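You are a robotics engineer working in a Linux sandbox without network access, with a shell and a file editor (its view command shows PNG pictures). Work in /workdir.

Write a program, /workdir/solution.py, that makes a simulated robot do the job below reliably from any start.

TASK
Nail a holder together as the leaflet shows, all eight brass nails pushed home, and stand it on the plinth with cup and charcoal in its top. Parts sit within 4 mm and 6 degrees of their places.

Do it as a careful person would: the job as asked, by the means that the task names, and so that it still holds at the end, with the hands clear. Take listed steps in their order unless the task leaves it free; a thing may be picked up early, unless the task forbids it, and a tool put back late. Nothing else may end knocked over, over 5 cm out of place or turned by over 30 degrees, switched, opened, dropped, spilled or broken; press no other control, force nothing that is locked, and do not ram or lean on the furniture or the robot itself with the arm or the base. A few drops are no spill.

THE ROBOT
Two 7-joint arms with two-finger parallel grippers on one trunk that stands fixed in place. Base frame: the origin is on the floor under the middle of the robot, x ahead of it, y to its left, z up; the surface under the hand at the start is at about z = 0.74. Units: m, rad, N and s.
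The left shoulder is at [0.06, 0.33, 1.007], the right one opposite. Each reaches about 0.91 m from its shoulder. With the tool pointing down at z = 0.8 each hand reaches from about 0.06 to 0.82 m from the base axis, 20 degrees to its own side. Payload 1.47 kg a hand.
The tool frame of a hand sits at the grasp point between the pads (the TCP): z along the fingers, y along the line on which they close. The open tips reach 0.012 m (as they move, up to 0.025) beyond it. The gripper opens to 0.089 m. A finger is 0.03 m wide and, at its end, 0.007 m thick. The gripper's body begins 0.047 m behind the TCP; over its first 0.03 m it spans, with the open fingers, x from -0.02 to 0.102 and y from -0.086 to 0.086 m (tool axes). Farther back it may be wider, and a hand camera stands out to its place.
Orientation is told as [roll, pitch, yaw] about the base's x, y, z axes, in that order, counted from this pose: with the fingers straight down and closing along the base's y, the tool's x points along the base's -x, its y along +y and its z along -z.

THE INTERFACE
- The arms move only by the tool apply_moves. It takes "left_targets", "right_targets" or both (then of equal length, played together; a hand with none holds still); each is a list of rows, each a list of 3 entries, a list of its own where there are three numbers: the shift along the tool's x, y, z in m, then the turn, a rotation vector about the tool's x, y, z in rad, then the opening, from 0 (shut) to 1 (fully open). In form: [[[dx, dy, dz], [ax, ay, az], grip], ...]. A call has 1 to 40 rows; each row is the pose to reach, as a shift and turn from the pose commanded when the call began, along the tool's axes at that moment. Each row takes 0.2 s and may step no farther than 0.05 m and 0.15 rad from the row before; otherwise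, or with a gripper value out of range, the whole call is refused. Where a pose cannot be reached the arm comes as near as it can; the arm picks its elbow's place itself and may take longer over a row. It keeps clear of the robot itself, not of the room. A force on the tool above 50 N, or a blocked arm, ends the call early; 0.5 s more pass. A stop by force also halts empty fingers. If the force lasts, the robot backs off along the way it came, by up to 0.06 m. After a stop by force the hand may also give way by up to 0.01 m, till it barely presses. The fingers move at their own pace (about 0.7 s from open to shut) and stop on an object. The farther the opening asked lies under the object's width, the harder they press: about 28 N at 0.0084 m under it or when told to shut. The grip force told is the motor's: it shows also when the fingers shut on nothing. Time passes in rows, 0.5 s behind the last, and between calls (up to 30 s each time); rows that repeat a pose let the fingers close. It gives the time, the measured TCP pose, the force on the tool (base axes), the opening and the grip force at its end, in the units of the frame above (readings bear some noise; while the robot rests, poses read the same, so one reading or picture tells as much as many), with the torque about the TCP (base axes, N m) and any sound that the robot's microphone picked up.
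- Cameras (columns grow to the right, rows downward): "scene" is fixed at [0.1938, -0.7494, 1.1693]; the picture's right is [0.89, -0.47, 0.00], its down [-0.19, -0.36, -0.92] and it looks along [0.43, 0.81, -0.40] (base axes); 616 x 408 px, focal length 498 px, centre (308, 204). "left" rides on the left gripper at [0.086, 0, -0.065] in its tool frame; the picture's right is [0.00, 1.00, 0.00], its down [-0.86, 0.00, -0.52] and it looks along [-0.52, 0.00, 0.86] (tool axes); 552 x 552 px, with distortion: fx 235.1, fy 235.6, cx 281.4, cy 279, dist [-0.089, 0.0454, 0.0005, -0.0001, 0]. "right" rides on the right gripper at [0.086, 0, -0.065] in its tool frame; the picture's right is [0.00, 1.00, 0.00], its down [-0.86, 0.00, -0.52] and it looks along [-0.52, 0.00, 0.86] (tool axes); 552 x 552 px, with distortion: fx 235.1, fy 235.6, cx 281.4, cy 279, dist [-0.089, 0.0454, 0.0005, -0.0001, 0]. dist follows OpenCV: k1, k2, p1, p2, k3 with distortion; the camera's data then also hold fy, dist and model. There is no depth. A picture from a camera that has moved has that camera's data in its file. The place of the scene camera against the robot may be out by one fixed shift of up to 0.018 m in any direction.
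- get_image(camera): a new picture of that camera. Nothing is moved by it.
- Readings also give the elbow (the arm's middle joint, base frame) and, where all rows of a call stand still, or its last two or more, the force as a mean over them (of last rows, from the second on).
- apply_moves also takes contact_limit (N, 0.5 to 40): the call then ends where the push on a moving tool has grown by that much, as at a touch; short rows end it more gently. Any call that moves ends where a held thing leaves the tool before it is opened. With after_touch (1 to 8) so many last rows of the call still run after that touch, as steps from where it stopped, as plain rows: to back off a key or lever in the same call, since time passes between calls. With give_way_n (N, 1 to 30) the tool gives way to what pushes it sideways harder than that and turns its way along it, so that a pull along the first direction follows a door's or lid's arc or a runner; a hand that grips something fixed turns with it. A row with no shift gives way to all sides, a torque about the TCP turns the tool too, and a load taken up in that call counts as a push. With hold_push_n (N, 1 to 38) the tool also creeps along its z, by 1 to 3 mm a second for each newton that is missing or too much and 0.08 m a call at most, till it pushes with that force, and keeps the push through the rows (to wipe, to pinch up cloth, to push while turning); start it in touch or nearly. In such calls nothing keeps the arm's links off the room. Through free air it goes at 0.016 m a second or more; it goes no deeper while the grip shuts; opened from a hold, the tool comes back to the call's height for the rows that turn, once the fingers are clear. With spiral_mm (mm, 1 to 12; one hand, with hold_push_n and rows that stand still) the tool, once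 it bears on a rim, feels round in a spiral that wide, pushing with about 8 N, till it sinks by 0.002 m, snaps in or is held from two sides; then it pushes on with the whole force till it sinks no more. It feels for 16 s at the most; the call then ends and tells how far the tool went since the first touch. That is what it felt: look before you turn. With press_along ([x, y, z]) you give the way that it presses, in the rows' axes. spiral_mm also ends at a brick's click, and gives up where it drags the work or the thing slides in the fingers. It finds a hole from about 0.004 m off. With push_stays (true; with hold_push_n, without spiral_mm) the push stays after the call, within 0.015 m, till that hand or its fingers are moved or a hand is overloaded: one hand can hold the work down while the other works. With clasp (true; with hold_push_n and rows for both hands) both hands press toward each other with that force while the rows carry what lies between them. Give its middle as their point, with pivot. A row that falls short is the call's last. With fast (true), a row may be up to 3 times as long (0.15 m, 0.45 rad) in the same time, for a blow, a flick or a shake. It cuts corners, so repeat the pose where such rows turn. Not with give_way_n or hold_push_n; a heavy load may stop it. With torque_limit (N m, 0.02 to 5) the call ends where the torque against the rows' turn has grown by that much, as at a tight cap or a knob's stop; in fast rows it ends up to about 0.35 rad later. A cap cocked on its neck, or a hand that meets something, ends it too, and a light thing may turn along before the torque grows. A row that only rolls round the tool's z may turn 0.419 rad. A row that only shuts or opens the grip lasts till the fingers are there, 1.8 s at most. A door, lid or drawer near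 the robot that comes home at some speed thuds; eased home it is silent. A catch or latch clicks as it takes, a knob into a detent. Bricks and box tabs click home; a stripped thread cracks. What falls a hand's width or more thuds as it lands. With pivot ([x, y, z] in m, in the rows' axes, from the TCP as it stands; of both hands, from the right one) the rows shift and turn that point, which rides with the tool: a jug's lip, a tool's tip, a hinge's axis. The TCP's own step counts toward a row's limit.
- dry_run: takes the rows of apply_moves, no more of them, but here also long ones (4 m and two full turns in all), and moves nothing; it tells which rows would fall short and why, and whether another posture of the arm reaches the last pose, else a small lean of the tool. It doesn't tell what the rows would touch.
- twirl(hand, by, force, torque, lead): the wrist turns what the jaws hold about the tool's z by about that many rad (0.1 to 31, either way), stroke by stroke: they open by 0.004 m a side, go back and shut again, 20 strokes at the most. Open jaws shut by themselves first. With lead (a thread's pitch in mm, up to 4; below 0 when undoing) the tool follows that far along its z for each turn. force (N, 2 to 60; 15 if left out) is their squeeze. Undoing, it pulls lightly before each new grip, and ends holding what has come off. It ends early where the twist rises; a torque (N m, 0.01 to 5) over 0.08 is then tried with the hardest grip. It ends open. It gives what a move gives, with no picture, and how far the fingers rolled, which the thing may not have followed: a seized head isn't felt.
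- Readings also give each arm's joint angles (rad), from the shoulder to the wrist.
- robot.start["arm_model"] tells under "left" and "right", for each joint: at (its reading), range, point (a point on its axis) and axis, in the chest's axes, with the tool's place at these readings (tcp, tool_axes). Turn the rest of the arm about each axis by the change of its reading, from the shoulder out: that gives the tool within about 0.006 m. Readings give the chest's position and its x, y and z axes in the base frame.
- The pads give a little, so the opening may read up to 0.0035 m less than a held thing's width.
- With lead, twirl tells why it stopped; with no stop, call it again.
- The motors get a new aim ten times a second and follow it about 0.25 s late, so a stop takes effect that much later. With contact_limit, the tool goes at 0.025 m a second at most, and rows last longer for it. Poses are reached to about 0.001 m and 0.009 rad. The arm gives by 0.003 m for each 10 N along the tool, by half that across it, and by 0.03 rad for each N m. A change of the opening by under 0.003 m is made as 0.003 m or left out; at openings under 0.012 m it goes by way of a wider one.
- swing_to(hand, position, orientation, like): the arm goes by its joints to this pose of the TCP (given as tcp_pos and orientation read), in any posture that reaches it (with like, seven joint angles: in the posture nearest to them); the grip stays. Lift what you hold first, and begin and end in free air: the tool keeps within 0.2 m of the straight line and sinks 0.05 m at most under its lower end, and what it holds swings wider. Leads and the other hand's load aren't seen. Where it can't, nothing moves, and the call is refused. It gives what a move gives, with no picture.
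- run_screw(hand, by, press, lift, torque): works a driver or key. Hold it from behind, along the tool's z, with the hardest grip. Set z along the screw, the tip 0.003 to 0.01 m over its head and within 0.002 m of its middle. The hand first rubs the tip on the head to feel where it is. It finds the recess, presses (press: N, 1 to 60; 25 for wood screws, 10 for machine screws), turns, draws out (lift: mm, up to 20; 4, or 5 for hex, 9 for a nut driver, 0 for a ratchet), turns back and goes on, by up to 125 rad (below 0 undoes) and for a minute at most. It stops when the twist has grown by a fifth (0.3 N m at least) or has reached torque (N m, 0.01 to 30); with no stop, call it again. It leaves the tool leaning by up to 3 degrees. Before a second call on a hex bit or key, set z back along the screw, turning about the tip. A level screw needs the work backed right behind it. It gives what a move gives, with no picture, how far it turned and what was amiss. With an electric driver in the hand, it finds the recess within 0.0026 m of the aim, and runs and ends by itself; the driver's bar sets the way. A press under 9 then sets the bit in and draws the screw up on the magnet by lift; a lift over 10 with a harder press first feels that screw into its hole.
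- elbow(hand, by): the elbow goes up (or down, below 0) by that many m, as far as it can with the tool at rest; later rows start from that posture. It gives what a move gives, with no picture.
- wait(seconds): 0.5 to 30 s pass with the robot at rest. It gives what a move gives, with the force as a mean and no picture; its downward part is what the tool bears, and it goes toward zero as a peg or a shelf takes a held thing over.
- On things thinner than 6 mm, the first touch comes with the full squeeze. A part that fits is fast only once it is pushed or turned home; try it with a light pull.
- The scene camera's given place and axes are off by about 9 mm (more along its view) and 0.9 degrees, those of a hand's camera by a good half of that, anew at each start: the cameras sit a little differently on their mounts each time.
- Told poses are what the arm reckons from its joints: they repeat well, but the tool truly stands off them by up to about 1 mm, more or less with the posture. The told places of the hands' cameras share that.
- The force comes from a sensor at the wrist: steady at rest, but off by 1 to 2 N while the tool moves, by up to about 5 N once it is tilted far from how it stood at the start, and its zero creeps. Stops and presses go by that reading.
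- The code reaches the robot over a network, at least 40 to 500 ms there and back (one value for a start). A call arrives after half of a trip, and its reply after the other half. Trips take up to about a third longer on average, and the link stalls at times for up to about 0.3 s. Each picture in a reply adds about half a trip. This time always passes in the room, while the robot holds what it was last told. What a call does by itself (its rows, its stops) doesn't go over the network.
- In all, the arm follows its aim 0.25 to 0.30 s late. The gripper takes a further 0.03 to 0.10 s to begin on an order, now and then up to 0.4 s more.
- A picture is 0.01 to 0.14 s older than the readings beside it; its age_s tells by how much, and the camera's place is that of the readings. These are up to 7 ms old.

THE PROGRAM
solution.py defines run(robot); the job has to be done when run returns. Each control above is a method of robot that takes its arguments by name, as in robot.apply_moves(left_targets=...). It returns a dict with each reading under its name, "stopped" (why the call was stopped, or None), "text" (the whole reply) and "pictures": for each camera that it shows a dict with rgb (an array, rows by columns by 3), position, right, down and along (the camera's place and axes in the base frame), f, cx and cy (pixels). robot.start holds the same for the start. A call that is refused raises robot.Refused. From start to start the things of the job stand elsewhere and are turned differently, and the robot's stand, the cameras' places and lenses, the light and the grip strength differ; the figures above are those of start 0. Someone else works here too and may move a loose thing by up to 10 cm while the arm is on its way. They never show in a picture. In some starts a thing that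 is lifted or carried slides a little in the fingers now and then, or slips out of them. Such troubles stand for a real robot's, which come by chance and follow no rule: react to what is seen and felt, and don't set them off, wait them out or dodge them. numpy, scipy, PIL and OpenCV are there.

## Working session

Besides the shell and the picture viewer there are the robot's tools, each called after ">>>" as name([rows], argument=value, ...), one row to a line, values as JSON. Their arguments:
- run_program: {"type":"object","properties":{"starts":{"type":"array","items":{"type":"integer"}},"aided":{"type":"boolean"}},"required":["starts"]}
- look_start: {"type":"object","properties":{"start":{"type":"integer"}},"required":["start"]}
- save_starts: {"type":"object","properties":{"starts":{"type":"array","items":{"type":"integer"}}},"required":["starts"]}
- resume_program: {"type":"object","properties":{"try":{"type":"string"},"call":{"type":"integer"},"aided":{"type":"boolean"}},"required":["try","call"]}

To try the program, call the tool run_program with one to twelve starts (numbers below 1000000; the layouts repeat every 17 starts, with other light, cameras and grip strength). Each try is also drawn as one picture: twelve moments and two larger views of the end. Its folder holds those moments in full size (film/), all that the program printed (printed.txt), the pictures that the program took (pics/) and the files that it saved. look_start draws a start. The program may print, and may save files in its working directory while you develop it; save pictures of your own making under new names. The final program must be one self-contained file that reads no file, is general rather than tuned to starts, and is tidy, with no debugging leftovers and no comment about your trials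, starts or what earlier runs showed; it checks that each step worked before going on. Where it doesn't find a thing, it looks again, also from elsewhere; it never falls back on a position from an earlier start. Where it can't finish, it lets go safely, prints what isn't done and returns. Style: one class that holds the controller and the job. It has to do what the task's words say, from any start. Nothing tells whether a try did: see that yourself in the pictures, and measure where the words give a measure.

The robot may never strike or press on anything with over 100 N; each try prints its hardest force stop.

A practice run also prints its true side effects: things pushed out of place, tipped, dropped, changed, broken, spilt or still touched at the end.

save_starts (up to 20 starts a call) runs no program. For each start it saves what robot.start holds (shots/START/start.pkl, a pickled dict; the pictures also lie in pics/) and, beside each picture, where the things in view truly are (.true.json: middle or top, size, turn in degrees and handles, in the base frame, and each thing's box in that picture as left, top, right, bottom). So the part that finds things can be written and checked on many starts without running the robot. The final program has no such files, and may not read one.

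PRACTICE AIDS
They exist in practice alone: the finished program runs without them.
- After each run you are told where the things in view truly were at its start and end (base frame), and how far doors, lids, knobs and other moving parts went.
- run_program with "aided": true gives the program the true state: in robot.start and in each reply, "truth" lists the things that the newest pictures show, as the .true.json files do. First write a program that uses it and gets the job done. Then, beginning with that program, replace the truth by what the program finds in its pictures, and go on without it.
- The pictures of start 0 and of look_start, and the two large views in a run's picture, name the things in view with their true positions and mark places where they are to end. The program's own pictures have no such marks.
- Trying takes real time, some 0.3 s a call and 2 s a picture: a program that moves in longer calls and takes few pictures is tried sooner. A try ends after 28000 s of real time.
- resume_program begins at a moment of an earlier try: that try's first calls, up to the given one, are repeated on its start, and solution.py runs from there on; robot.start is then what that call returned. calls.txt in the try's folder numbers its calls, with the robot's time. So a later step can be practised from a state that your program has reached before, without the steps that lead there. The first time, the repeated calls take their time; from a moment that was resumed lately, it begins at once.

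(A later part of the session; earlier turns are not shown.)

```bash
cd /workdir && dev/L 043_start259 680 699 | cut -c1-200; ls runs/043_start259/pics | tail -6; sed -n 325,490p solution.py
```

```text
#680 1287s pic 82 r place<persist
#680 1287s refit holder 0.7701 <[304.5 37.6 835.8] [51.4 -89.9 -59.3]> by [-0.0309 0.0919 -0.1266] [-0.0165 0.0426 -0.0139]
#680 1287s sits cup 0.7639 <[-0.6 -1 0.8] [0.2 0.2 -0.1]>
#680 1287s === STATE 680 after hang the cup in the holder
#680 1287s === STEP lay the charcoal in the cup
#680 1287s fetch charcoal right 1.7 g6 right 2.7 g6
#681 1291s swing r <[320.3 -140.9 955.5] [2.1 -0.1 -137.9]> e [0.1 -0.2 -0.1] F [-0.7 0 0] w 88.9 0.1 q [0.6 -0.5 0.1 2.5 0 1.1 -0.1]
#682 1293s swing r <[307.4 -402 815.4] [-0.1 -14 168]> e [-0.2 -0.5 -0.2] F [0 -0.2 0] w 88.9 0 q [-0.1 -0.3 -0.1 2.8 -0.1 0.9 -0]
#683 1293s pic 83 r take<fetch
#683 1293s refit charcoal 0.8238 <[300.6 -400 746.7] [-0 -0 171.3]> by [-1.2246 0.2617 -1.4689] [0.0532 0.0195 3.5295]
#684 1295s move r <[306.7 -400.8 814.4] [-0.1 -14 171.3]> e [0.2 0.1 0.3] F [0.1 0.5 0] w 44.5 0
#685 1298s move r <[306.7 -400.7 774.4] [-0.1 -14 171.3]> e [0.2 0.2 0.3] F [-0.2 0.4 0.2] w 44.5 0
#686 1300s move r <[306.7 -400.7 774.4] [-0.1 -14 171.3]> e [0.2 0.2 0.3] F [-0.2 0.4 0.6] w 32.7 25.2
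#687 1302s move r <[306.5 -400.8 814.6] [-0.1 -14 171.3]> e [0 0.1 0.5] F [0 0.4 0] w 32.7 25.8
#688 1306s swing r <[315.1 41.7 1007.7] [1.7 -16.8 167.7]> e [0.3 -1.2 -0.2] F [-0.1 0.3 0.1] w 32.7 25.3 q [0.2 0.1 0.7 1.9 0.2 1.4 1]
#689 1308s swing r <[310.9 37.2 981.5] [0 -13.7 171.7]> e [-0.3 -0.5 0] F [0 -0.2 -0.2] w 32.7 25.8 q [0.2 0 0.7 2 0.2 1.3 0.9]
#690 1309s move r <[310.7 37.4 956] [0 -13.7 171.7]> e [-0.5 -0.3 -0.5] F [0 0.1 0.1] w 32.7 25.5
#691 1309s pic 84 r place<persist
#691 1309s refit charcoal 0.9091 <[304.6 38.1 928.3] [-0.1 1.3 171.5]> by [-0.2175 0.1594 0.0196] [0.1364 0.9533 0.1611]
#691 1309s refit cup 0.7809 <[304.8 37.5 864.2] [0.1 0.1 171.8]> by [-0.3872 -0.8805 0.9646] [0.0286 0.026 -0.1629]
#692 1310s move r <[311.2 37.6 952.6] [0.2 -14.9 171.9]> e [-0.3 0.7 0.3] F [-0.4 0.4 0.1] w 32.7 25.6
#693 1314s move r <[311.8 36.7 917.5] [0.2 -14.9 171.8]> e [0.3 -0.2 0.2] F [-0.5 0.6 0.2] w 32.7 25.7
#694 1315s move r <[311.7 36.7 917.5] [0.2 -14.9 171.8]> e [0.2 -0.2 0] F [-0.5 0.4 0.3] w 32.7 25.4
#695 1316s move r <[311.8 36.7 917.5] [0.2 -14.9 171.8]> e [0.3 -0.2 0] F [-0.5 0.2 0.1] w 35.7 0.1
#696 1319s move r <[311.4 36.8 973.2] [0.2 -14.9 171.8]> e [-0.1 -0.1 0.7] F [-0.1 0.4 0] w 35.7 0.1
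#697 1320s move r <[311.4 36.7 973.1] [0.2 -14.9 171.8]> e [-0.1 -0.2 0.6] F [-0.1 0.4 -0.2] w 88.9 0.1
#698 1320s pic 85 r place<persist
#698 1320s refit cup 0.8194 <[305 37.1 864.1] [0.1 0.1 171.6]> by [0.1295 -0.4372 -0.0622] [-0.0003 -0.007 -0.1333]
#698 1320s sits charcoal 0.2279 <[-0.2 -0.4 -0.1] [0 -0 0]>
#698 1320s refit charcoal 0.8394 <[308.6 43 876] [-0.2 -7.2 170.4]> by [3.3913 5.5547 -0.4594] [1.4036 7.1242 -1.192]
#698 1320s === STATE 698 after lay the charcoal in the cup
#699 1323s swing r <[420 -300.8 960] [-0.3 -0.1 134.9]> e [0 -0.8 0] F [-0.4 0.1 0.1] w 88.9 0 q [0 -0.4 0 2.4 0 1.1 0.9]
771_right.json
771_right.png
779_right.json
779_right.png
786_right.json
786_right.png
                       (9, half * 0.75 + 54, tip - 63 - half / 2.5))])]
    groups = [(room, filled(np.array(corners, float))) for room, corners in bodies]
    groups += [(23, [(89, 0, -84)]), (14, [(70, 0, -100), (52, 0, -112)]),
               (54, [(0, 0, z) for z in (-170, -210, -250)])]
    return (np.vstack([points for _, points in groups]) * MM,
            np.concatenate([np.full(len(points), room) for room, points in groups]) * MM)


# The things, in mm. Panels, holder and bays have x toward the wide end, y across and z up as they lie in the jig.

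THICK = 7.5
FLARE, RISE = 0.083, 0.062
HOLE_X = 50


def half_width(x):
    return 41.6 + FLARE * x


def half_depth(x):
    return 28.2 + RISE * x


def slab(outline, low, high, fillings):
    top, bottom = ring([(x, y, high) for x, y in outline], 1), ring([(x, y, low) for x, y in outline], -1)
    faces = np.stack([top.faces[:, 0], np.roll(top.faces[:, 0], 1, 0)], 1)
    sharp = np.flatnonzero(dot(faces[:, 0], faces[:, 1]) < 0.9)
    uprights = SimpleNamespace(corners=np.vstack([top.corners, bottom.corners]),
                               edges=np.c_[sharp, sharp + len(outline)],
                               faces=faces[sharp], solids=[])
    return union(top, bottom, uprights,
                 *[filling(convex([(x, y, z) for x, y in part for z in (low, high)])) for part in fillings])


def panel_shape(end, half, horn, notch, narrow, wide):
    side = [(notch - end, -narrow), (-end, horn - half(-end)), (-end, -half(-end)),
            (end, -half(end)), (end, horn - half(end)), (end - notch, -wide)]
    middle = [(x, s * half(x)) for x in (notch - end, end - notch) for s in (-1, 1)]
    return slab(side + [(x, -y) for x, y in side[::-1]], -THICK / 2, THICK / 2,
                [middle, side[1:5], [(x, -y) for x, y in side[1:5]]])


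def jig_shape():
    def wall(x):
        return half_width(x) + 0.7

    parts = [ring([(-106, -149.4, 12), (88, -149.4, 12), (88, 149.4, 12), (-106, 149.4, 12)], 1),
             filling(box((-106, 88), (-149.4, 149.4), (0, 12)))]
    for y0, floor in ((75, 33.7), (-75, 21.4)):
        parts.append(convex([(x, y0 + s * (wall(x) + 10), z) for x in (-88, 88)
                             for s in (-1, 1) for z in (12, floor - RISE * x)]))
        for s, (e, inner) in itertools.product((-1, 1), ((-1, 27.2), (1, 40.2))):
            def profile(x, thickness):
                low, top = floor - RISE * x, 97.4 + RISE * x
                return (0, low), (thickness, low), (thickness, top), (2.3, top), (0, top - 2.9)

            parts.append(convex([(x, y0 + s * (wall(x) + d), z)
                                 for x in (e * 63.6, e * 88) for d, z in profile(x, 10)]))
            parts.append(convex([(e * (80 + d), y0 + s * y, z) for y in (inner, wall(e * 80))
                                 for d, z in profile(e * 84, 8)]))
    parts.append(convex([(x, 75 + s * (33.2 + FLARE * x - d), z - RISE * x) for x in (-48.9, 48.9) for s in (-1, 1)
                         for d, z in ((0, 33.7), (0, 59.9), (2.9, 64.8))]))
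    for e in (-1, 1):
        parts.append(convex([(e * x, 75 + s * wall(e * x), 33.7 - RISE * e * 80 + z) for s in (-1, 1)
                             for x, z in ((77, 0), (82.1, 0), (82.1, 13.4), (80, 13.4), (77, 7.6))]))
    return union(*parts)


def plinth_shape():
    half = [(46, -46), (46, -24.4), (39, -15.8), (39, 15.8), (46, 24.4), (46, 46)]
    base = slab(half + [(-x, -y) for x, y in half], 0, 17.5,
                [list(itertools.product((-39, 39), (-46, 46)))]
                + [end + [(-x, y) for x, y in end] for end in (half[:3], half[3:])])
    return union(base, convex([(a * (22 - d), b * (26 - d), z) for a in (-1, 1) for b in (-1, 1)
                               for d, z in ((0, 17.5), (0, 36.8), (2.7, 41.5))]))


def cup_shape():
    def rim(x, y, z):
        half = [(x, 4 - y), (x, y - 4), (x - 4, y), (4 - x, y)]
        return [(a, b, z) for a, b in half] + [(-a, -b, z) for a, b in half]

    top, foot = rim(28.2, 35.5, 40), rim(23.8, 30.4, 0)
    walls = [[(x * k, y * k, z) for x, y, z in (top[i], top[i - 1], foot[i], foot[i - 1]) for k in (0.975, 1)]
             for i in range(8)]
    return union(ring(top, 1), ring(foot, -1), ring(rim(23.2, 29.6, 0.8), 1),
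                 *[filling(convex(wall)) for wall in walls + [foot + rim(23.8, 30.4, 0.8)]],
                 *[box((s * 28.2, s * 42), (-19, 19), (39.3, 40.1)) for s in (-1, 1)])


def circle(radius, count):
    return [(radius * np.cos(a), radius * np.sin(a)) for a in np.arange(count) * 2 * np.pi / count]


def mouths(outline, *poses):
    """The edges of an opening at each pose in the upper face of a part, and likewise in its lower face."""
    edges = ring([(x, y, 0) for x, y in outline], 1)
    edges.faces[:, 0] = edges.faces[:, 1]
    return union(*[moved(edges, side @ pose) for pose in poses for side in (np.eye(4), OVER)])


KEYHOLE = [(-18.3, 0), (-13.5, 9), (-7, 13.6), (-3, 11), (7.5, 13.5), (15, 11.5), (21, 6.3), (23.4, 0)]
HOLES = np.array([(x, s * (half_width(x) - THICK / 2), THICK / 2) for x in (-HOLE_X, HOLE_X) for s in (-1, 1)]) * MM
FACE_PANEL = union(panel_shape(79, half_width, 6.4, 12.9, 15.5, 26.7),
                   mouths(circle(1.4, 8), *[shift(*hole) for hole in HOLES]),
                   mouths(KEYHOLE + [(x, -y) for x, y in KEYHOLE[-2:0:-1]], at_mm(z=THICK / 2)))
SIDE_PANEL = union(moved(panel_shape(75.7, half_depth, 4.8, 10, 9.7, 17.5), ON_EDGE),
                   mouths(circle(1.4, 8), *[at_mm(x, 0, half_depth(x)) for x in (-HOLE_X, HOLE_X)]))
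JIG, PLINTH, CUP = jig_shape(), plinth_shape(), cup_shape()
CHARCOAL = slab(circle(16.7, 16), -8, 8, [circle(16.7, 16)])
NAIL_BLOCK = box((-40, 40), (-75, 75), (0, 13))
SLOTTED_BLOCK = box((-50, 50), (-42, 42), (0, 28))
RACK = box((-43, 43), (-110, 110), (0, 19.5))
STANDS = {"rack": (RACK, "keyhole panel"), "slotted block": (SLOTTED_BLOCK, "side panel")}
LEAFLET = union(convex([(x, y, z) for y in (-211, 211) for x, z in ((0, 1), (148, 265), (151, 264), (3, 0))]),
                filling(convex([(x, y, z) for y in (-200, 200)
                                for x, z in ((3, 0), (149, 262), (153, 262), (195, 0))])))

# The table top round the jig, which is screwed to it, and what borders on it: the wall and the next bench.
TABLE_TOP = 0.74
TABLE = np.array([(-0.23, -0.52), (0.3, 0.46)])
HANDY = 0.42, -0.08
BORDERS = union(box((295, 400), (-900, 900), (0, 900)),
                box((-300, 300), (550, 900), (0, 60)), box((-300, 300), (720, 900), (0, 280)))

# Places: of the panels and the cup in the holder, of the holder in the bays and on the plinth, of the charcoal.
SIDE_PLACES = [shift(y=s * (half_width(0) - THICK / 2) * MM) @ turn(z=s * np.arctan(FLARE)) for s in (-1, 1)]
FACE_PLACE = shift(z=(half_depth(0) + THICK / 2) * MM) @ turn(y=-np.arctan(RISE))
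BAY_A, BAY_B = shift(0, 75 * MM, 62 * MM), shift(0, -75 * MM, 62 * MM)
ON_PLINTH = shift(z=96.5 * MM) @ turn(y=-90 * DEG)
CUP_PLACE = turn(y=90 * DEG) @ shift(z=(66 - 39.3) * MM)
CHARCOAL_PLACE, CHARCOAL_ROOM = shift(z=12.5 * MM), box((-23, 23), (-29, 29), (-8, 8))
SIDES = union(*[moved(SIDE_PANEL, place) for place in SIDE_PLACES])
TROUGH = joined(SIDES, moved(FACE_PANEL, FACE_PLACE))
HOLDER = joined(TROUGH, moved(FACE_PANEL, OVER @ FACE_PLACE))

# How the loose things rest, above the table top.
SIDE_REST = shift(z=40.3 * MM) @ turn(y=-np.arctan(RISE))
FACE_REST = shift(z=23.6 * MM)
CHARCOAL_REST = shift(z=8 * MM)

# The hands.
WIDE_OPEN = 0.0888
LIMB = convex([(x, y, z) for x, y in circle(55, 8) for z in (-35, 360)])
EYE = np.array([0.086, 0, -0.065])
SIGHT = unit(np.array([-0.3, 0, 1]))
AROUND = np.array([(x, y, 0) for x, y in circle(15 * MM, 6)])

# A nail as balls (x, y, z, radius), with its origin in the middle of the head and z toward the point.
NAIL_LENGTH, HEAD_RADIUS, HEAD_HALF = 20 * MM, 4.5 * MM, 2 * MM
NAIL_POINT = np.array([0, 0, NAIL_LENGTH])
NAIL_BALLS = np.array([(0, 0, z, min(1.05, 0.3 * (20 - z))) for z in np.linspace(2.5, 19, 18)] + [(0, 0, 0.2, 2.1)]
                      + [(x, y, 1.1, 1.5) for x, y in circle(3.15, 14)]
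                      + [(x, y, 0.3, 1.9) for x, y in circle(2.1, 7)]) * MM
NAIL = union(convex([(x, y, z) for x, y in circle(4.5, 12) for z in (-1.5, 2)]), box((-1, 1), (-1, 1), (2, 20)))
LYING_NAILS = [turn(z=yaw * DEG) @ turn(y=90 * DEG) @ at_mm(z=-along)
               for yaw in range(0, 360, 12) for along in (0, 3, 8)]
SPIRAL = np.array([(0, 0), (1.2, 0.5), (1.2, -0.5), (2.2, 0.4), (-1, 0.5), (-1, -0.5),
                   (2.2, -0.5), (0, 1.2), (0, -1.2), (-2, 0), (0, 0)]) * MM
UPRIGHT_NAILS = [at_mm(x, y, -2.5) for x in (-4, 0, 4) for y in (-4, 0, 4)]
STUCK_NAILS = [at_mm(x, y, 7.5) @ OVER for x in range(-8, 9, 2) for y in range(-8, 9, 2)]


# Pictures. A view holds a picture, its lens, the poses of tool and camera, and the solids of the other hand.

def project(view, points, camera=None):
```

```bash
cd /workdir && sed -n 1030,1262p solution.py; python3 - <<'E'
from PIL import Image
im=Image.open('/workdir/runs/043_start259/pics/786_right.png'); print(im.size)
im.crop((130,150,430,450)).resize((900,900),Image.LANCZOS).save('/workdir/tmp/c259.png')
E
```

```text
    dark = cv2.morphologyEx(light, cv2.MORPH_BLACKHAT, cv2.getStructuringElement(cv2.MORPH_ELLIPSE, (47, 47)))
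    dark = np.where(norm(grid) < 2.5 * MM, cv2.GaussianBlur(dark, (0, 0), 7), 0)
    return carry(mouth, grid.reshape(-1, 3)[dark.argmax()]), dark.max() / light.max()


# Ways to hold the things. A grip has the tool's pose in the thing's frame, the width held with its play,
# the openings to come and to leave with, and how far above its place the fingers keep the thing.

def grips_at(frame, width, opening, leans=(0,), cost=0.0, strain=3.0, release=None, rise=0, play=None):
    """Grips whose finger tips go as deep as a frame's origin, along its z, and close along its y."""
    grips = []
    for lean, half_turn in itertools.product(np.array(leans) * DEG, (0, np.pi)):
        back = (11 * abs(np.sin(lean)) - 4 * (1 - np.cos(lean))) * MM
        tool = frame @ shift(z=-back) @ turn(y=lean) @ turn(z=half_turn) @ shift(z=-tip_reach(width * MM))
        grips.append(SimpleNamespace(tool=tool, width=width * MM,
                                     play=(play or 0.6 + width / 16) * MM, rise=at_mm(z=rise),
                                     opening=min(opening * MM, WIDE_OPEN),
                                     release=min((release or opening) * MM, WIDE_OPEN),
                                     cost=cost + strain * abs(lean)))
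    return grips


def both_ways(*angles):
    return [0] + [side * angle for angle in angles for side in (-1, 1)]


def edge_grips(place, depth):
    """On the faces of a side panel, over its upper edge."""
    return [grip for x in (0, -20, -35) for grip in
            grips_at(place @ at_mm(x, 0, half_depth(x) - depth) @ DOWN, THICK, 24, both_ways(10, 20, 30), -x / 25)]


def face_panel_grips():
    return grips_at(at_mm(-24, 0, 1.2 - THICK / 2) @ DOWN, 2 * half_width(-9), 89, both_ways(5, 10), strain=12)


def body_grips(place):
    """Across the holder, from over a keyhole panel."""
    return grips_at(place @ at_mm(-26, 0, half_depth(-26) + THICK - 26) @ DOWN,
                    2 * half_width(-11), 89, both_ways(10, 20, 30))


def trough_grips():
    return body_grips(np.eye(4)) + [grip for place in SIDE_PLACES for grip in edge_grips(place @ OVER, 25)]


def wall_grips():
    """On a wall of the holder, from its wide end."""
    walls = SIDE_PLACES + [side @ FACE_PLACE @ ON_EDGE for side in (np.eye(4), OVER)]
    return [grip for wall in walls
            for grip in grips_at(wall @ at_mm(40) @ turn(y=-90 * DEG), THICK, 22, both_ways(10, 20, 30))]


def cup_grips():
    return (grips_at(at_mm(z=33) @ DOWN, 71, 86, both_ways(8, 14, 20), 4, release=77, rise=9) +
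            grips_at(at_mm(z=27) @ turn(z=90 * DEG) @ DOWN, 84, 89, both_ways(8, 16)))


def grips_round(spans, beyond):
    """From all sides on each (frame, width), closing along its y, with the tips so many mm beyond its origin."""
    return [grip for (frame, width), angle in itertools.product(spans, np.arange(16) * np.pi / 8)
            for grip in grips_at(frame @ turn(y=angle) @ at_mm(z=beyond), width,
                                 width + 13, cost=3 + 30 * abs(frame[0, 3]))]


def panel_grips(half, xs, place=np.eye(4)):
    """All round a panel that lies in the x-z plane of its place: on its faces, and across it at each x."""
    faces = [at_mm(x, 0, side * (half(x) - 10)) for x in (-50, -15, 15, 50) for side in (-1, 1)]
    faces += [at_mm(-55), at_mm(55)]
    return (grips_round([(place @ frame, THICK) for frame in faces], 8) +
            grips_round([(place @ at_mm(x) @ ON_EDGE, 2 * half(x + 12)) for x in xs], 2.6))


def tube_grips(depth):
    """All round the trough or the holder: across its width, and across a side panel plus so much depth."""
    return grips_round([(at_mm(-26, 0, z), 2 * half_width(-13)) for z in (-18, 18)] +
                       [(at_mm(x, y, THICK - depth / 2) @ ON_EDGE, 2 * half_depth(x + 13) + depth)
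                        for x in (-25, 10) for y in (-32, 32)], 10)


def shank_grips():
    """On the shank of a nail that lies level, with the head standing out."""
    return [grip for roll in np.array(both_ways(5)) * DEG for grip in
            grips_at(turn(z=roll) @ at_mm(3.7 - 11 * abs(roll), 0, 22.5) @ turn(y=90 * DEG), 2, 8, cost=8 * abs(roll))]


def head_grips():
    """On a nail's head from behind."""
    return [grip for lean in both_ways(8, 16, 24) for grip in
            grips_at(turn(z=90 * DEG) @ at_mm(z=4.5 + 11 * abs(np.sin(lean * DEG))), 9, 16, [lean], strain=6)]


def point_grips():
    """On a nail's shank from its point, with the leading corner of the fingers."""
    return [grip for lean in np.array(both_ways(20, 40)) * DEG for grip in
            grips_at(at_mm(z=12) @ DOWN @ turn(y=lean) @ at_mm(9 * np.sign(lean), 0, 3 - 2 * abs(lean)), 2, 14, cost=1)]


def rim_grips():
    """From above on the head of a lying nail, with the leading corner of the fingers, so that the shank stands out."""
    spots = [(lean, 11.5, lean / 20) for lean in (0, 6, 12, 20)] + [(0, 13.5, 2), (-2.5, 13, 3)]
    grips = []
    for skew, (lean, aside, cost) in itertools.product(np.array(both_ways(10, 20, 30)) * DEG, spots):
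        slant = abs(np.sin(skew))
        corner = at_mm(min(aside, 13.5 - 7 * slant), 0, 3.2)
        frame = turn(z=-90 * DEG) @ turn(x=skew) @ turn(y=(90 + lean) * DEG) @ corner
        grips += grips_at(frame, 9.5, 15.5, cost=2 + cost + 5 * slant, play=2.5)
    return grips


def kind_of(shape, rest=np.eye(4), period=360, flips=False, grips=(), more=(), first=(), between=()):
    """A kind of thing: how it rests, after how many degrees it looks the same, and whether it does so when turned over.

    It has its usual grips and more for when these won't do. Others only serve to pick it up or to pass it on.
    """
    twins = [turn(z=yaw * DEG) @ side for yaw in range(0, 180, period) for side in (np.eye(4), OVER)[:1 + flips]]
    return SimpleNamespace(shape=shape, rest=rest, yaws=np.arange(0, period, 4) * DEG, twins=twins, grips=grips,
                           last=[*grips, *more], between=between, all_grips=[*grips, *more, *between, *first])


KINDS = {
    "leaflet": kind_of(LEAFLET),
    "nail block": kind_of(NAIL_BLOCK, period=180),
    "plinth": kind_of(PLINTH, period=180),
    "cup": kind_of(CUP, period=180, grips=cup_grips(),
                   more=grips_round([(at_mm(z=26), 70), (at_mm(z=14) @ turn(z=90 * DEG), 53)], 7)),
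    "charcoal": kind_of(CHARCOAL, CHARCOAL_REST, 20, True,
                        grips_at(at_mm(z=1) @ DOWN, 33, 44, both_ways(8, 14, 19), release=35.5, rise=13),
                        grips_round([(np.eye(4), 33), (at_mm(10) @ ON_EDGE, 16)], 3)),
    "side panel": kind_of(SIDE_PANEL, SIDE_REST, 360, True, edge_grips(np.eye(4), 19),
                          panel_grips(half_depth, (-45, 0, 45))),
    "keyhole panel": kind_of(FACE_PANEL, FACE_REST, 360, True, face_panel_grips(),
                             panel_grips(half_width, (-55, -18), ON_EDGE)),
    "nail": kind_of(NAIL, period=90, grips=head_grips() + shank_grips(), first=rim_grips(), between=point_grips()),
    "fallen nail": kind_of(NAIL, period=15, grips=head_grips(), first=rim_grips(), between=point_grips()),
    "trough": kind_of(TROUGH, grips=trough_grips(), more=tube_grips(THICK)),
    "holder": kind_of(HOLDER, grips=body_grips(np.eye(4)) + body_grips(OVER) + wall_grips(),
                      more=tube_grips(2 * THICK)),
}

# How far a fit may move a pose along and about the base axes, or for a held thing the tool's axes.
LYING = [0.01, 0.01, 0.001, 0.002, 0.002, 0.1]
LOOSE = [0.01, 0.01, 0.01, 0.1, 0.1, 0.1]
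PINCHED = [0.01, 0.001, 0.01, 0.005, 0.15, 0.02]
SPANNED = [0.01, 0.002, 0.01, 0.005, 0.15, 0.1]
SUNK = [0.0003, 0.002, 0.01, 0.005, 0.15, 0.02]
TURNED = [0.01, 0.003, 0.01, 0.02, 0.8, 0.05]
SLIGHT = [0.003, 0.003, 0.003, 0.003, 0.003, 0.006]
SEATED = [0.002, 0.002, 0.002, 0.02, 0.02, 0.02]

# The first looks over the table: hand, place from the jig's middle, distance and yaw.
SURVEY = [(RIGHT, -0.1, -0.33, 0.25, 0), (RIGHT, 0.11, -0.36, 0.25, 180), (RIGHT, 0, -0.3, 0.25, 90),
          (LEFT, -0.1, 0.02, 0.26, 0), (LEFT, 0, 0, 0.25, 90),
          (LEFT, -0.04, 0.04, 0.25, 180), (LEFT, 0, 0.05, 0.25, 270),
          (LEFT, -0.04, 0.3, 0.27, 270), (LEFT, -0.04, 0.33, 0.29, 180),
          (RIGHT, -0.04, -0.15, 0.25, 90), (RIGHT, -0.11, -0.08, 0.25, 180), (RIGHT, -0.11, -0.12, 0.25, 290)]


TRIES = 12
AIR = 25 * MM
STEEP = np.cos(42 * DEG)


class Trouble(Exception):
    """A step didn't work."""


class NoWay(Trouble):
    """A move wasn't begun, as no way was found for it."""


def thing(name, shape, pose):
    return SimpleNamespace(name=name, shape=shape, pose=pose, size=norm(shape.corners).max(), lost=False, grip=None,
                           kind=KINDS.get(name.rstrip(" 0123456789")))


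def hand_at(pose, width):
    return thing("hand", whole_hand(int(round(width / MM))), pose)


def solids_of(items):
    return [planes for item in items for planes in solids_at(item.shape, item.pose)]


def gaps(points, items):
    """How far points are from the things, up to 0.15 m."""
    out = np.full(points.shape[:-1], 0.15)
    for item in items:
        near = norm(points - item.pose[:3, 3]) < item.size + 0.15
        if near.any():
            out[near] = np.minimum(out[near], gap_to(carry(inverse(item.pose), points[near]), item.shape.solids))
    return out


def clearance(poses, width, items, load=None):
    """The room to spare between the things and a hand with its load, at each of the poses."""
    points, room = hand_probes(int(round(width / MM)))
    if load:
        outline = np.vstack([load.shape.corners, edge_samples(load.shape, 15 * MM).points])
        points, room = np.vstack([points, carry(load.pose, outline)]), np.r_[room, np.zeros(len(outline))]
    return (gaps(np.array([carry(pose, points) for pose in poses]), items) - room).min(1)


def ways_out(poses):
    """Where a hand withdraws to from each of the poses: up if it points down, else back."""
    return np.where(poses[..., 2:3, 2:3] < -STEEP, shift(z=0.07) @ poses, poses @ shift(z=-0.07))


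def access(poses, width, items):
    """The room to spare for a hand on its way to and from each of the poses."""
    return np.min([clearance(stage, width, items) for stage in np.linspace(poses, ways_out(poses), 3)], 0)


def sure(grip):
    """Whether it is known how a thing will sit in a grip."""
    return grip.play < 8 * MM


def can_pass(first, second):
    """Whether the first grip leaves room for another hand to have the second."""
    return sure(first) and clearance([second.tool], second.opening, [hand_at(first.tool, first.opening)])[0] > MM


def squeeze(room):
    """The cost of having little room."""
    return np.interp(room / MM, (-100, 0, 0.1, 1.5, 5), (1000, 12, 7, 2, 0))


def sits(item, pose, slack=4 * MM):
    """Whether no corner of a thing stands out by more than the slack from the room that it has at a pose."""
    room = CHARCOAL_ROOM if item.shape is CHARCOAL else item.shape
    return gap_to(carry(inverse(pose) @ item.pose, item.shape.corners), room.solids).max() < slack

(552, 552)
```

View /workdir/tmp/c259.png

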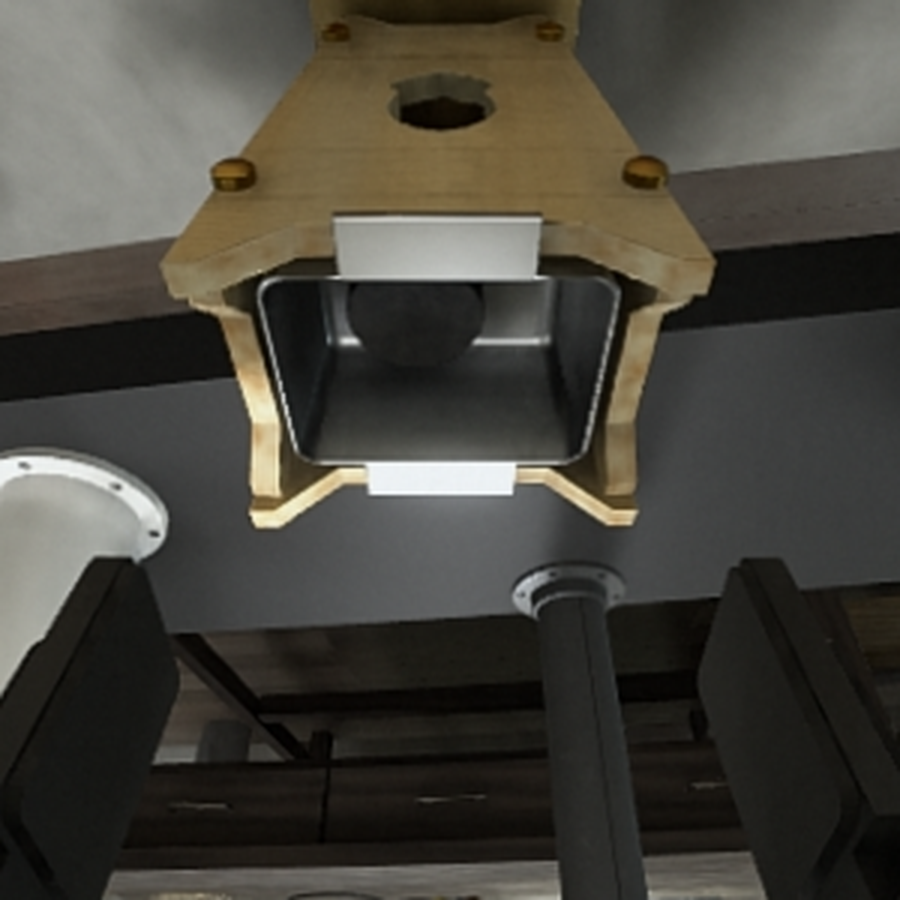

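```bash
cd /workdir && for r in runs/03[68]_* runs/04[13]_*; do echo -n "$(basename $r): "; grep -A1 "sits charcoal" $r/log.txt | grep charcoal | grep -v STATE | tail -1 | cut -c1-120; echo; done | grep -v '^$'
```

```text
036_start204: #651 1127s sits charcoal 0.7545 <[0.7 0.4 -0.7] [-0 -0 0]>
036_start205: #835 1539s refit charcoal 0.7331 <[610 -70.8 878.4] [0.9 -4.5 91.6]> by [0.3181 1.9145 0.8306] [4.9122 -0.1765 1.9013]
036_start206: #803 1475s sits charcoal 0.7909 <[0.7 -0.3 -0.6] [0 0 -0]>
036_start207: #835 1778s sits charcoal 0.85 <[-0 -0.1 -0] [-0 0 -0]>
036_start208: #675 1218s sits charcoal 0.6971 <[-1 -0.1 -1] [0 0 -0]>
036_start209: #747 1426s sits charcoal 0.7375 <[1 -0.5 -0.8] [0 -0 -0]>
036_start210: #685 1600s sits charcoal 0.8433 <[0.6 0.5 0.2] [0 0.1 -0]>
036_start211: #748 1338s refit charcoal 0.737 <[547.1 -365.1 875.6] [-1.5 2.1 127.3]> by [-4.0744 0.8269 -0.4832] [-0.9109 -2.2891 2.9
036_start212: #742 1430s sits charcoal 0.772 <[0.5 0.1 -0.3] [-0 0.1 0]>
036_start213: #635 1169s sits charcoal 0.8229 <[1.2 0.2 -0.8] [-0 0 0]>
036_start214: #1059 1980s sits charcoal 0.6981 <[0.5 -0.4 -0.1] [0 0.1 0]>
036_start215: #680 1156s sits charcoal 0.7237 <[-0.7 -0.5 -0.6] [0 -0 0]>
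038_start216: #943 1883s sits charcoal 0.7157 <[-0.5 -0 -0.6] [0 0 0]>
038_start228: #826 1851s sits charcoal 0.7349 <[-0.2 0.5 -0.4] [-0 0 -0]>
038_start229: #759 1467s sits charcoal 0.726 <[1.4 0.3 -0.8] [-0 0 0]>
038_start230: #649 1223s sits charcoal 0.8185 <[0.4 -0.8 -0] [-0 0.1 0]>
038_start231: #686 1378s sits charcoal 0.7222 <[-0.4 -0.1 -0.6] [-0 0 0]>
038_start232: #671 1216s sits charcoal 0.7424 <[-0.6 0 -0.6] [0 -0 -0]>
038_start233: 
038_start234: #806 1461s sits charcoal 0.804 <[1.2 0.2 -0.5] [-0 0.1 0]>
038_start235: #860 1536s sits charcoal 0.7712 <[0.3 -0.5 -0.1] [0 -0.1 -0]>
038_start236: #733 1322s sits charcoal 0.794 <[1.3 0.6 -0.7] [-0 0 0]>
038_start237: #739 1458s sits charcoal 0.9001 <[1.1 0.1 -0.5] [0 0.1 0]>
038_start250: 
041_start238: #658 1236s sits charcoal 0.8068 <[-0.6 0.4 0.3] [-0 -0 0]>
041_start239: #752 1354s sits charcoal 0.845 <[0.4 -0.6 -0.2] [0 0 0]>
041_start240: 
041_start241: #847 1600s sits charcoal 0.8102 <[0.5 0.1 -0.5] [-0 -0 -0]>
041_start242: #1893 3609s sits charcoal 0.6949 <[-1 -0.5 -1] [0 0 -0]>
041_start243: #713 1297s sits charcoal 0.7018 <[-1.4 -0.6 -1] [0 -0 0]>
041_start244: #714 1497s sits charcoal 0.7464 <[0.3 -0.9 -0.3] [0 -0 -0]>
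041_start245: #767 1536s sits charcoal 0.8795 <[0.4 0.5 -0.4] [-0 0 0]>
041_start248: #699 1222s sits charcoal 0.7965 <[0.1 -0.3 -0.3] [0 0.1 -0]>
041_start249: #721 1268s sits charcoal 0.888 <[-0 -0.1 -0.1] [0 0.1 -0]>
041_start267: #1208 2380s sits charcoal 0.6588 <[0.8 0.1 -0.3] [-0 0.1 0]>
041_start284: #876 1786s sits charcoal 0.677 <[0 0.3 -0] [-0 0 -0]>
043_start246: #726 1308s sits charcoal 0.8227 <[0.4 -0.9 -0.4] [-0 -0 0]>
043_start247: #667 1235s sits charcoal 0.8628 <[-0.4 -0.2 -0.6] [0 0 -0]>
043_start251: #793 1430s sits charcoal 0.7559 <[0.6 -0.4 -0.3] [0 0.1 0]>
043_start252: #898 1751s sits charcoal 0.8484 <[-0.1 -0.5 -0.2] [0 0.1 -0]>
043_start253: #746 1296s sits charcoal 0.7469 <[1.4 -0 -0.8] [0 0 0]>
043_start254: #805 1553s sits charcoal 0.8999 <[0.4 -0.1 -0.1] [-0 0 -0]>
043_start255: #801 1490s refit charcoal 0.7243 <[574.2 -142.4 875.2] [1.6 -0.2 29.3]> by [0.1675 -0.02 -1.4966] [1.8991 0.3019 -4.7353
043_start256: #750 1436s sits charcoal 0.8085 <[0.1 0.5 -0.2] [-0 -0 -0]>
043_start257: #861 2017s sits charcoal 0.7539 <[0.9 -1.4 -0.5] [0 0 -0]>
043_start258: #831 1764s refit charcoal 0.825 <[664.9 -141.5 874.9] [0.2 -2.4 70.7]> by [0.2819 -1.2158 -1.5985] [2.2793 -0.6631 0.731
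043_start259: #698 1320s refit charcoal 0.8394 <[308.6 43 876] [-0.2 -7.2 170.4]> by [3.3913 5.5547 -0.4594] [1.4036 7.1242 -1.192]
043_start274: #847 1573s sits charcoal 0.7211 <[0.1 -0.8 -0.1] [0 0 0]>
```

```bash
cd /workdir && sed -n 275,333p solution.py; cat dev/lib.py; ls dev; ls runs/043_start259/state*; cat dev/x_all.py | head -150
```

```text
def tip_reach(width):
    """How far the finger tips stand beyond the TCP at an opening."""
    return np.sqrt(0.055 ** 2 - (width / 2 - 0.0085) ** 2) - 0.0298


def hand_shape(width, margin=0.0):
    """Fingers, knuckles and body of a hand, in its tool frame."""
    half, tip, m = width / 2 / MM, tip_reach(width) / MM, margin / MM
    parts = [convex([(x * a, y * b, z) for x, y, z in ((25 + m, 52 + m, m - 46), (37 + m, 52 + m, -150))
                     for a in (-1, 1) for b in (-1, 1)])]
    for side in (-1, 1):
        parts.append(box((-16 - m, 16 + m), (side * (half - m), side * (half + 7 + m)), (tip - 55, tip + m)))
        parts.append(box((-9 - m, 9 + m), (side * half, side * (half + 14 + m)), (tip - 55, tip - 11 + m)))
        parts.append(convex([(x, side * y, z) for x in (-17 - m, 17 + m) for y, z in (
            (half - m, tip - 42 + m), (half + 19 + m, tip - 42 + m), (half * 0.8 + 52 + m, tip - 64 - half / 3 + m),
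            (half * 0.8 + 52 + m, -85), (10, -85))]))
    return union(*parts)


@functools.lru_cache(None)
def whole_hand(width_mm):
    """A hand with its camera, its cable and the wrist."""
    return union(hand_shape(width_mm * MM), box((-62, -30), (-20, 20), (-123, -77)),
                 box((30, 116), (-22, 22), (-122, -57)),
                 convex([(55 * np.cos(a), 55 * np.sin(a), z) for a in np.arange(8) * np.pi / 4 for z in (-150, -330)]))


def filled(corners):
    """Points all over a convex body."""
    pairs = np.array(list(itertools.combinations(corners, 2)))
    return np.unique(np.linspace(pairs[:, 0], pairs[:, 1], 5).reshape(-1, 3).round(6), axis=0)


@functools.lru_cache(None)
def hand_probes(width_mm):
    """Points that stand for the hand in its tool frame, and the room that each needs."""
    half, tip = width_mm / 2, tip_reach(width_mm * MM) / MM
    bodies = [(1, [(x, y, z) for x, z in ((-18, -47), (28, -47), (-25, -77), (28, -77))
                   for y in np.linspace(-50, 50, 4)]),
              (3, [(x * a, y * b, z) for x, y, z in ((27, 49, -95), (37, 42, -150)) for a in (-1, 1) for b in (-1, 1)]),
              (1, list(itertools.product((-53, -35), (-16, 16), (-118, -84))))]
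    for side in (-1, 1):
        bodies += [(0, [(a * x, side * y, z) for a in (-1, 1) for y in (half, half + 7)
                        for x, z in ((13, tip), (15.5, tip - 4))]),
                   (0.5, list(itertools.product((-15.5, 15.5), (side * half, side * (half + 7)), (tip - 42, tip - 8)))),
                   (0.5, list(itertools.product((-9, 9), [side * (half + 14)], (tip - 42, tip - 10)))),
                   (1.5, [(a * x, side * y, z) for a in (-1, 1) for x, y, z in (
                       (16, half + 2, tip - 42), (16, half + 18, tip - 42),
                       (9, half * 0.75 + 54, tip - 63 - half / 2.5))])]
    groups = [(room, filled(np.array(corners, float))) for room, corners in bodies]
    groups += [(23, [(89, 0, -84)]), (14, [(70, 0, -100), (52, 0, -112)]),
               (54, [(0, 0, z) for z in (-170, -210, -250)])]
    return (np.vstack([points for _, points in groups]) * MM,
            np.concatenate([np.full(len(points), room) for room, points in groups]) * MM)


# The things, in mm. Panels, holder and bays have x toward the wide end, y across and z up as they lie in the jig.
import glob,pickle,sys,time,os
for f in sorted(glob.glob('/workdir/src/[a-z]_*.py')): pass
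exec(''.join(open(f).read() for f in sorted(glob.glob('/workdir/src/[a-z]_*.py'))))
np.set_printoptions(suppress=True,linewidth=200)
def load(run): return [pickle.load(open(f,'rb')) for f in sorted(glob.glob(run+'/p[0-9]*.pkl'))]
def overlay(view,items,S=600,pad=15,gamma=0.7,others=(),window=None,spacing=2*MM):
    uv=[]; sol=sum((solids_at(s,p) for s,p in items),[])+list(others)
    for s,p in items:
        sm=edge_samples(s,spacing); i=visible_edges(view,sm,p,sol); uv.append(project(view,carry(p,sm.points[i])))
    uv=np.vstack(uv) if uv else np.zeros((0,2))
    if window is not None: c=np.array(window[:2]); h=window[2]
    elif len(uv): c=(uv.min(0)+uv.max(0))/2; h=(uv.max(0)-uv.min(0)).max()/2+pad
    else: c=np.array([276,276]); h=276
    k=S/(2*h); im=cv2.warpAffine((255*(view.rgb[:,:,::-1]/255.)**gamma).astype(np.uint8),np.array([[k,0,-(c[0]-h)*k],[0,k,-(c[1]-h)*k]]),(S,S),flags=cv2.INTER_CUBIC)
    for q in (uv-c+h)*k: cv2.circle(im,(int(q[0]*8),int(q[1]*8)),7,(255,255,0),-1,cv2.LINE_AA,3)
    return im
def sheet(ims,cols,name='tmp/m.png',labels=None):
    ims=[np.ascontiguousarray(i) for i in ims]
    if labels is not None:
        for i,l in zip(ims,labels): cv2.putText(i,str(l),(4,16),0,0.5,(0,255,255),1,cv2.LINE_AA)
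    H=max(i.shape[0] for i in ims); W=max(i.shape[1] for i in ims)
    ims=[cv2.copyMakeBorder(i,0,H-i.shape[0],0,W-i.shape[1],0) for i in ims]
    while len(ims)%cols: ims.append(np.zeros_like(ims[0]))
    cv2.imwrite('/workdir/'+name,np.vstack([np.hstack(ims[i:i+cols]) for i in range(0,len(ims),cols)]))
def shapefit(make,par,pose,views,spread,mount=None,reaches=(5,4,3,2,2,1.5,1.5),perview=False,others=(),pspread=3.0):
    names=list(par); p0=np.array([par[n] for n in names],float); n=len(names)
    base=make(**par); sm=edge_samples(base,2*MM); E=base.edges[sm.edge]
    sp=np.r_[spread,[pspread*MM]*n,[0.005]*3+[0.01]*3 if mount is not None else [1e-7]*6,([0.0003]*3+[0.001]*3)*len(views) if perview else []]
    x=np.zeros(len(sp)); cams=[v.camera.copy() for v in views]; cache={}
    def shp(x):
        key=x[6:6+n].tobytes()
        if key not in cache: cache[key]=make(**dict(zip(names,p0+x[6:6+n]/MM)))
        return cache[key]
    def pts(x):
        C=shp(x).corners; return carry(pose@nudge(x),C[E[:,0]]*(1-sm.part)+C[E[:,1]]*sm.part)
    def cam(x,k): return cams[k]@nudge(x[6+n:12+n])@(nudge(x[12+n+6*k:]) if perview else np.eye(4))
    for reach in reaches:
        P=pts(x); T=pose@nudge(x); obs=[]; sm.points=carry(inverse(T),P)
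        for k,v in enumerate(views):
            v.camera=cam(x,k); i=visible_edges(v,sm,T,solids_at(shp(x),T)+list(others))
            if len(i): obs.append((k,i)+find_edges(v,P[i],sm.along[i]@T[:3,:3].T,reach))
        def mis(x):
            P=pts(x); return np.concatenate([dot(project(views[k],P[i],cam(x,k))-f,a) for k,i,f,a,w in obs])
        w=np.concatenate([o[4] for o in obs]); x=solve(mis,w,sp,reach*0.6,x); r=mis(x)
    print('n',len(r),'score',(w*np.exp(-r*r)).mean().round(3),'med',np.median(abs(r[w>0.5])).round(3))
    for k,v in enumerate(views): v.camera=cam(x,k)
    out={k:round(float(v),2) for k,v in zip(names,p0+x[6:6+n]/MM)}; T=pose@nudge(x)
    print(out,(T[:3,3]/MM).round(1),(rotvec(T)/DEG).round(2)); 
    if mount is not None: print('mount',(x[6+n:12+n]*1000).round(2))
    return out,T
MOUNT = shift(0.0868, 0.0007, -0.0643) @ turn(y=-31.1 * DEG) @ turn(z=90 * DEG)
def survey_run(s): return sorted(glob.glob('/workdir/runs/00[567]_start%d'%s))[-1]
def all_truth(P):
    out=[]
    for p in P:
        for t in p['truth'] or []:
            if not any(t['name']==u['name'] and norm(np.array(t['centre'])-u['centre'])<0.004 for u in out): out.append(t)
    return out
def view_of(p,corr=None,margin=None):
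    v=make_view(p,inverse(p['tool'])@told_camera(p),inverse(told_camera(p))@p['camera'] if corr is None else corr,p['width'],(margin or 2.5)*MM); v.hand=p['cam']
    if 'widths' in p: o=OTHER[v.hand]; v.partner=solids_of([hand_at(p['aim'][o],p['widths'][o])])
    return v
def survey(s):
    P=load(survey_run(s)); C=pickle.load(open('/workdir/tmp/cal.pkl','rb'))[s]
    return [view_of(p,C[p['cam']][1]) for p in P],C[LEFT][0],all_truth(P)
def true_things(T,J):
    o=[('jig',JIG,J)]
    for t in T:
        c=t['centre']; B=shift(c[0],c[1],0.74); y=t.get('yaw',0)*DEG; n=t['name']
        if n=='small plinth': o.append(('plinth',PLINTH,B@turn(z=y)))
        if n=='tin cup': o.append(('cup',CUP,B@turn(z=y)))
        if n=='charcoal tablet': o.append(('charcoal',CHARCOAL,B))
        if n=='nail block': o.append(('nail block',NAIL_BLOCK,B@turn(z=y+np.pi/2)))
        if n=='slotted block': o.append(('slotted',SLOTTED_BLOCK,B@turn(z=y)))
        if n=='panel rest': o.append(('rack',RACK,B@turn(z=y+np.pi/2)))
        if n=='leaflet': o.append(('leaflet',LEAFLET,B@turn(z=y+np.pi/2)@shift(-0.0975)))
        if n=='drilled side panel': o.append(('side',SIDE_PANEL,B@turn(z=y+np.pi)@SIDE_REST))
        if n=='drilled keyhole panel': o.append(('face',FACE_PANEL,B@turn(z=y+np.pi)@FACE_REST))
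    return o
def known_solids(s,V,J,T):
    O=true_things(T,J)
    if not any(o[0]=='leaflet' for o in O):
        c=J[:2,3]; p=search(V,LEAFLET,shift(z=0.74),c+(0.05,-0.15),c+(0.25,0.15),np.arange(-10,11,2)*DEG,1,5*MM)[0][1]
        O.append(('leaflet',LEAFLET,fit_pose(V,LEAFLET,p,[0.01,0.01,0.001,0.002,0.002,0.1],solids_at(JIG,J))[0]))
    return O,sum((solids_at(o[1],o[2]) for o in O),[])
class _Fake:
    Refused=KeyError
    def __init__(s,n): s.start=pickle.load(open('/workdir/shots/%d/start.pkl'%n,'rb'))
def offline_job(s):
    self=Job(_Fake(s)); O=pickle.load(open('/workdir/tmp/O%d.pkl'%s,'rb')); n={}
    SH={'jig':JIG,'plinth':PLINTH,'cup':CUP,'charcoal':CHARCOAL,'nail block':NAIL_BLOCK,'slotted':SLOTTED_BLOCK,'rack':RACK,'leaflet':LEAFLET,'side':SIDE_PANEL,'face':FACE_PANEL}
    for k,p in O:
        n[k]=n.get(k,0)+1
        self.note({'side':'side panel %d'%n[k],'face':'keyhole panel %d'%n[k],'slotted':'slotted block'}.get(k,k),SH[k],p@CHARCOAL_REST if k=='charcoal' else p)
    self.note('borders',BORDERS,self.things['jig'].pose)
    for i,p in enumerate(pickle.load(open('/workdir/tmp/N%d.pkl'%s,'rb'))): self.note('nail %d'%(i+1),NAIL,p)
    return self
Job.log=lambda *a:None
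def eul(p): return '%s %s'%((p[:3,3]/MM).round(),(Rotation.from_matrix((p@DOWN)[:3,:3]).as_euler('xyz')/DEG).round())
def restored(path):
    import io
    d = {k: v for k, v in globals().items() if isinstance(v, SimpleNamespace) and k.isupper()}
    for k, v in KINDS.items():
        d['kind ' + k] = v
        for i, g in enumerate(v.all_grips): d['grip %s %d' % (k, i)] = g
    class U(pickle.Unpickler):
        def persistent_load(s, k): return d[k]
    self = Job.__new__(Job); vars(self).update(U(open(path,'rb')).load()); return self
G
L
P
T
base0.py
build.py
cal0.py
crop.py
fitjig.py
fitparts.py
fitparts2.py
geo.py
home.py
hooks.py
lib.py
mont.py
nails.py
nt.py
ov.py
sag.py
spot.py
sub.py
survey.py
t1.py
t_block.py
t_cal.py
t_clear.py
t_coal.py
t_col.py
t_drop.py
t_end.py
t_fall2.py
t_fallen.py
t_far.py
t_find.py
t_hard.py
t_held.py
t_ho.py
t_hole.py
t_hole2.py
t_inhand.py
t_jig.py
t_lean.py
t_map.py
t_meet.py
t_nail.py
t_nails.py
t_near.py
t_nplan.py
t_orient.py
t_orient2.py
t_orient3.py
t_push.py
t_rough.py
t_rough2.py
t_route.py
t_slide.py
t_slide0.py
t_spots.py
t_tilt.py
t_truth.py
t_ways.py
tr.py
tri0.py
wrap.py
x_a.py
x_all.py
x_b.py
x_bump.py
x_c.py
x_corner.py
x_force.py
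x_notch.py
x_pad.py
x_rim.py
x_survey.py
x_sw2.py
x_swing.py
runs/043_start259/state0025.pkl
runs/043_start259/state0042.pkl
runs/043_start259/state0061.pkl
runs/043_start259/state0078.pkl
runs/043_start259/state0129.pkl
runs/043_start259/state0185.pkl
runs/043_start259/state0241.pkl
runs/043_start259/state0297.pkl
runs/043_start259/state0333.pkl
runs/043_start259/state0350.pkl
runs/043_start259/state0408.pkl
runs/043_start259/state0465.pkl
runs/043_start259/state0533.pkl
runs/043_start259/state0607.pkl
runs/043_start259/state0614.pkl
runs/043_start259/state0620.pkl
runs/043_start259/state0643.pkl
runs/043_start259/state0644.pkl
runs/043_start259/state0645.pkl
runs/043_start259/state0652.pkl
runs/043_start259/state0661.pkl
runs/043_start259/state0680.pkl
runs/043_start259/state0698.pkl
def run(robot):
    self=_job(robot)
    try: self.work()
    except Exception: print(_tb.format_exc()[-700:])
    print('real',round(_time.time()-_T0),'cpu',round(_time.process_time()))
```

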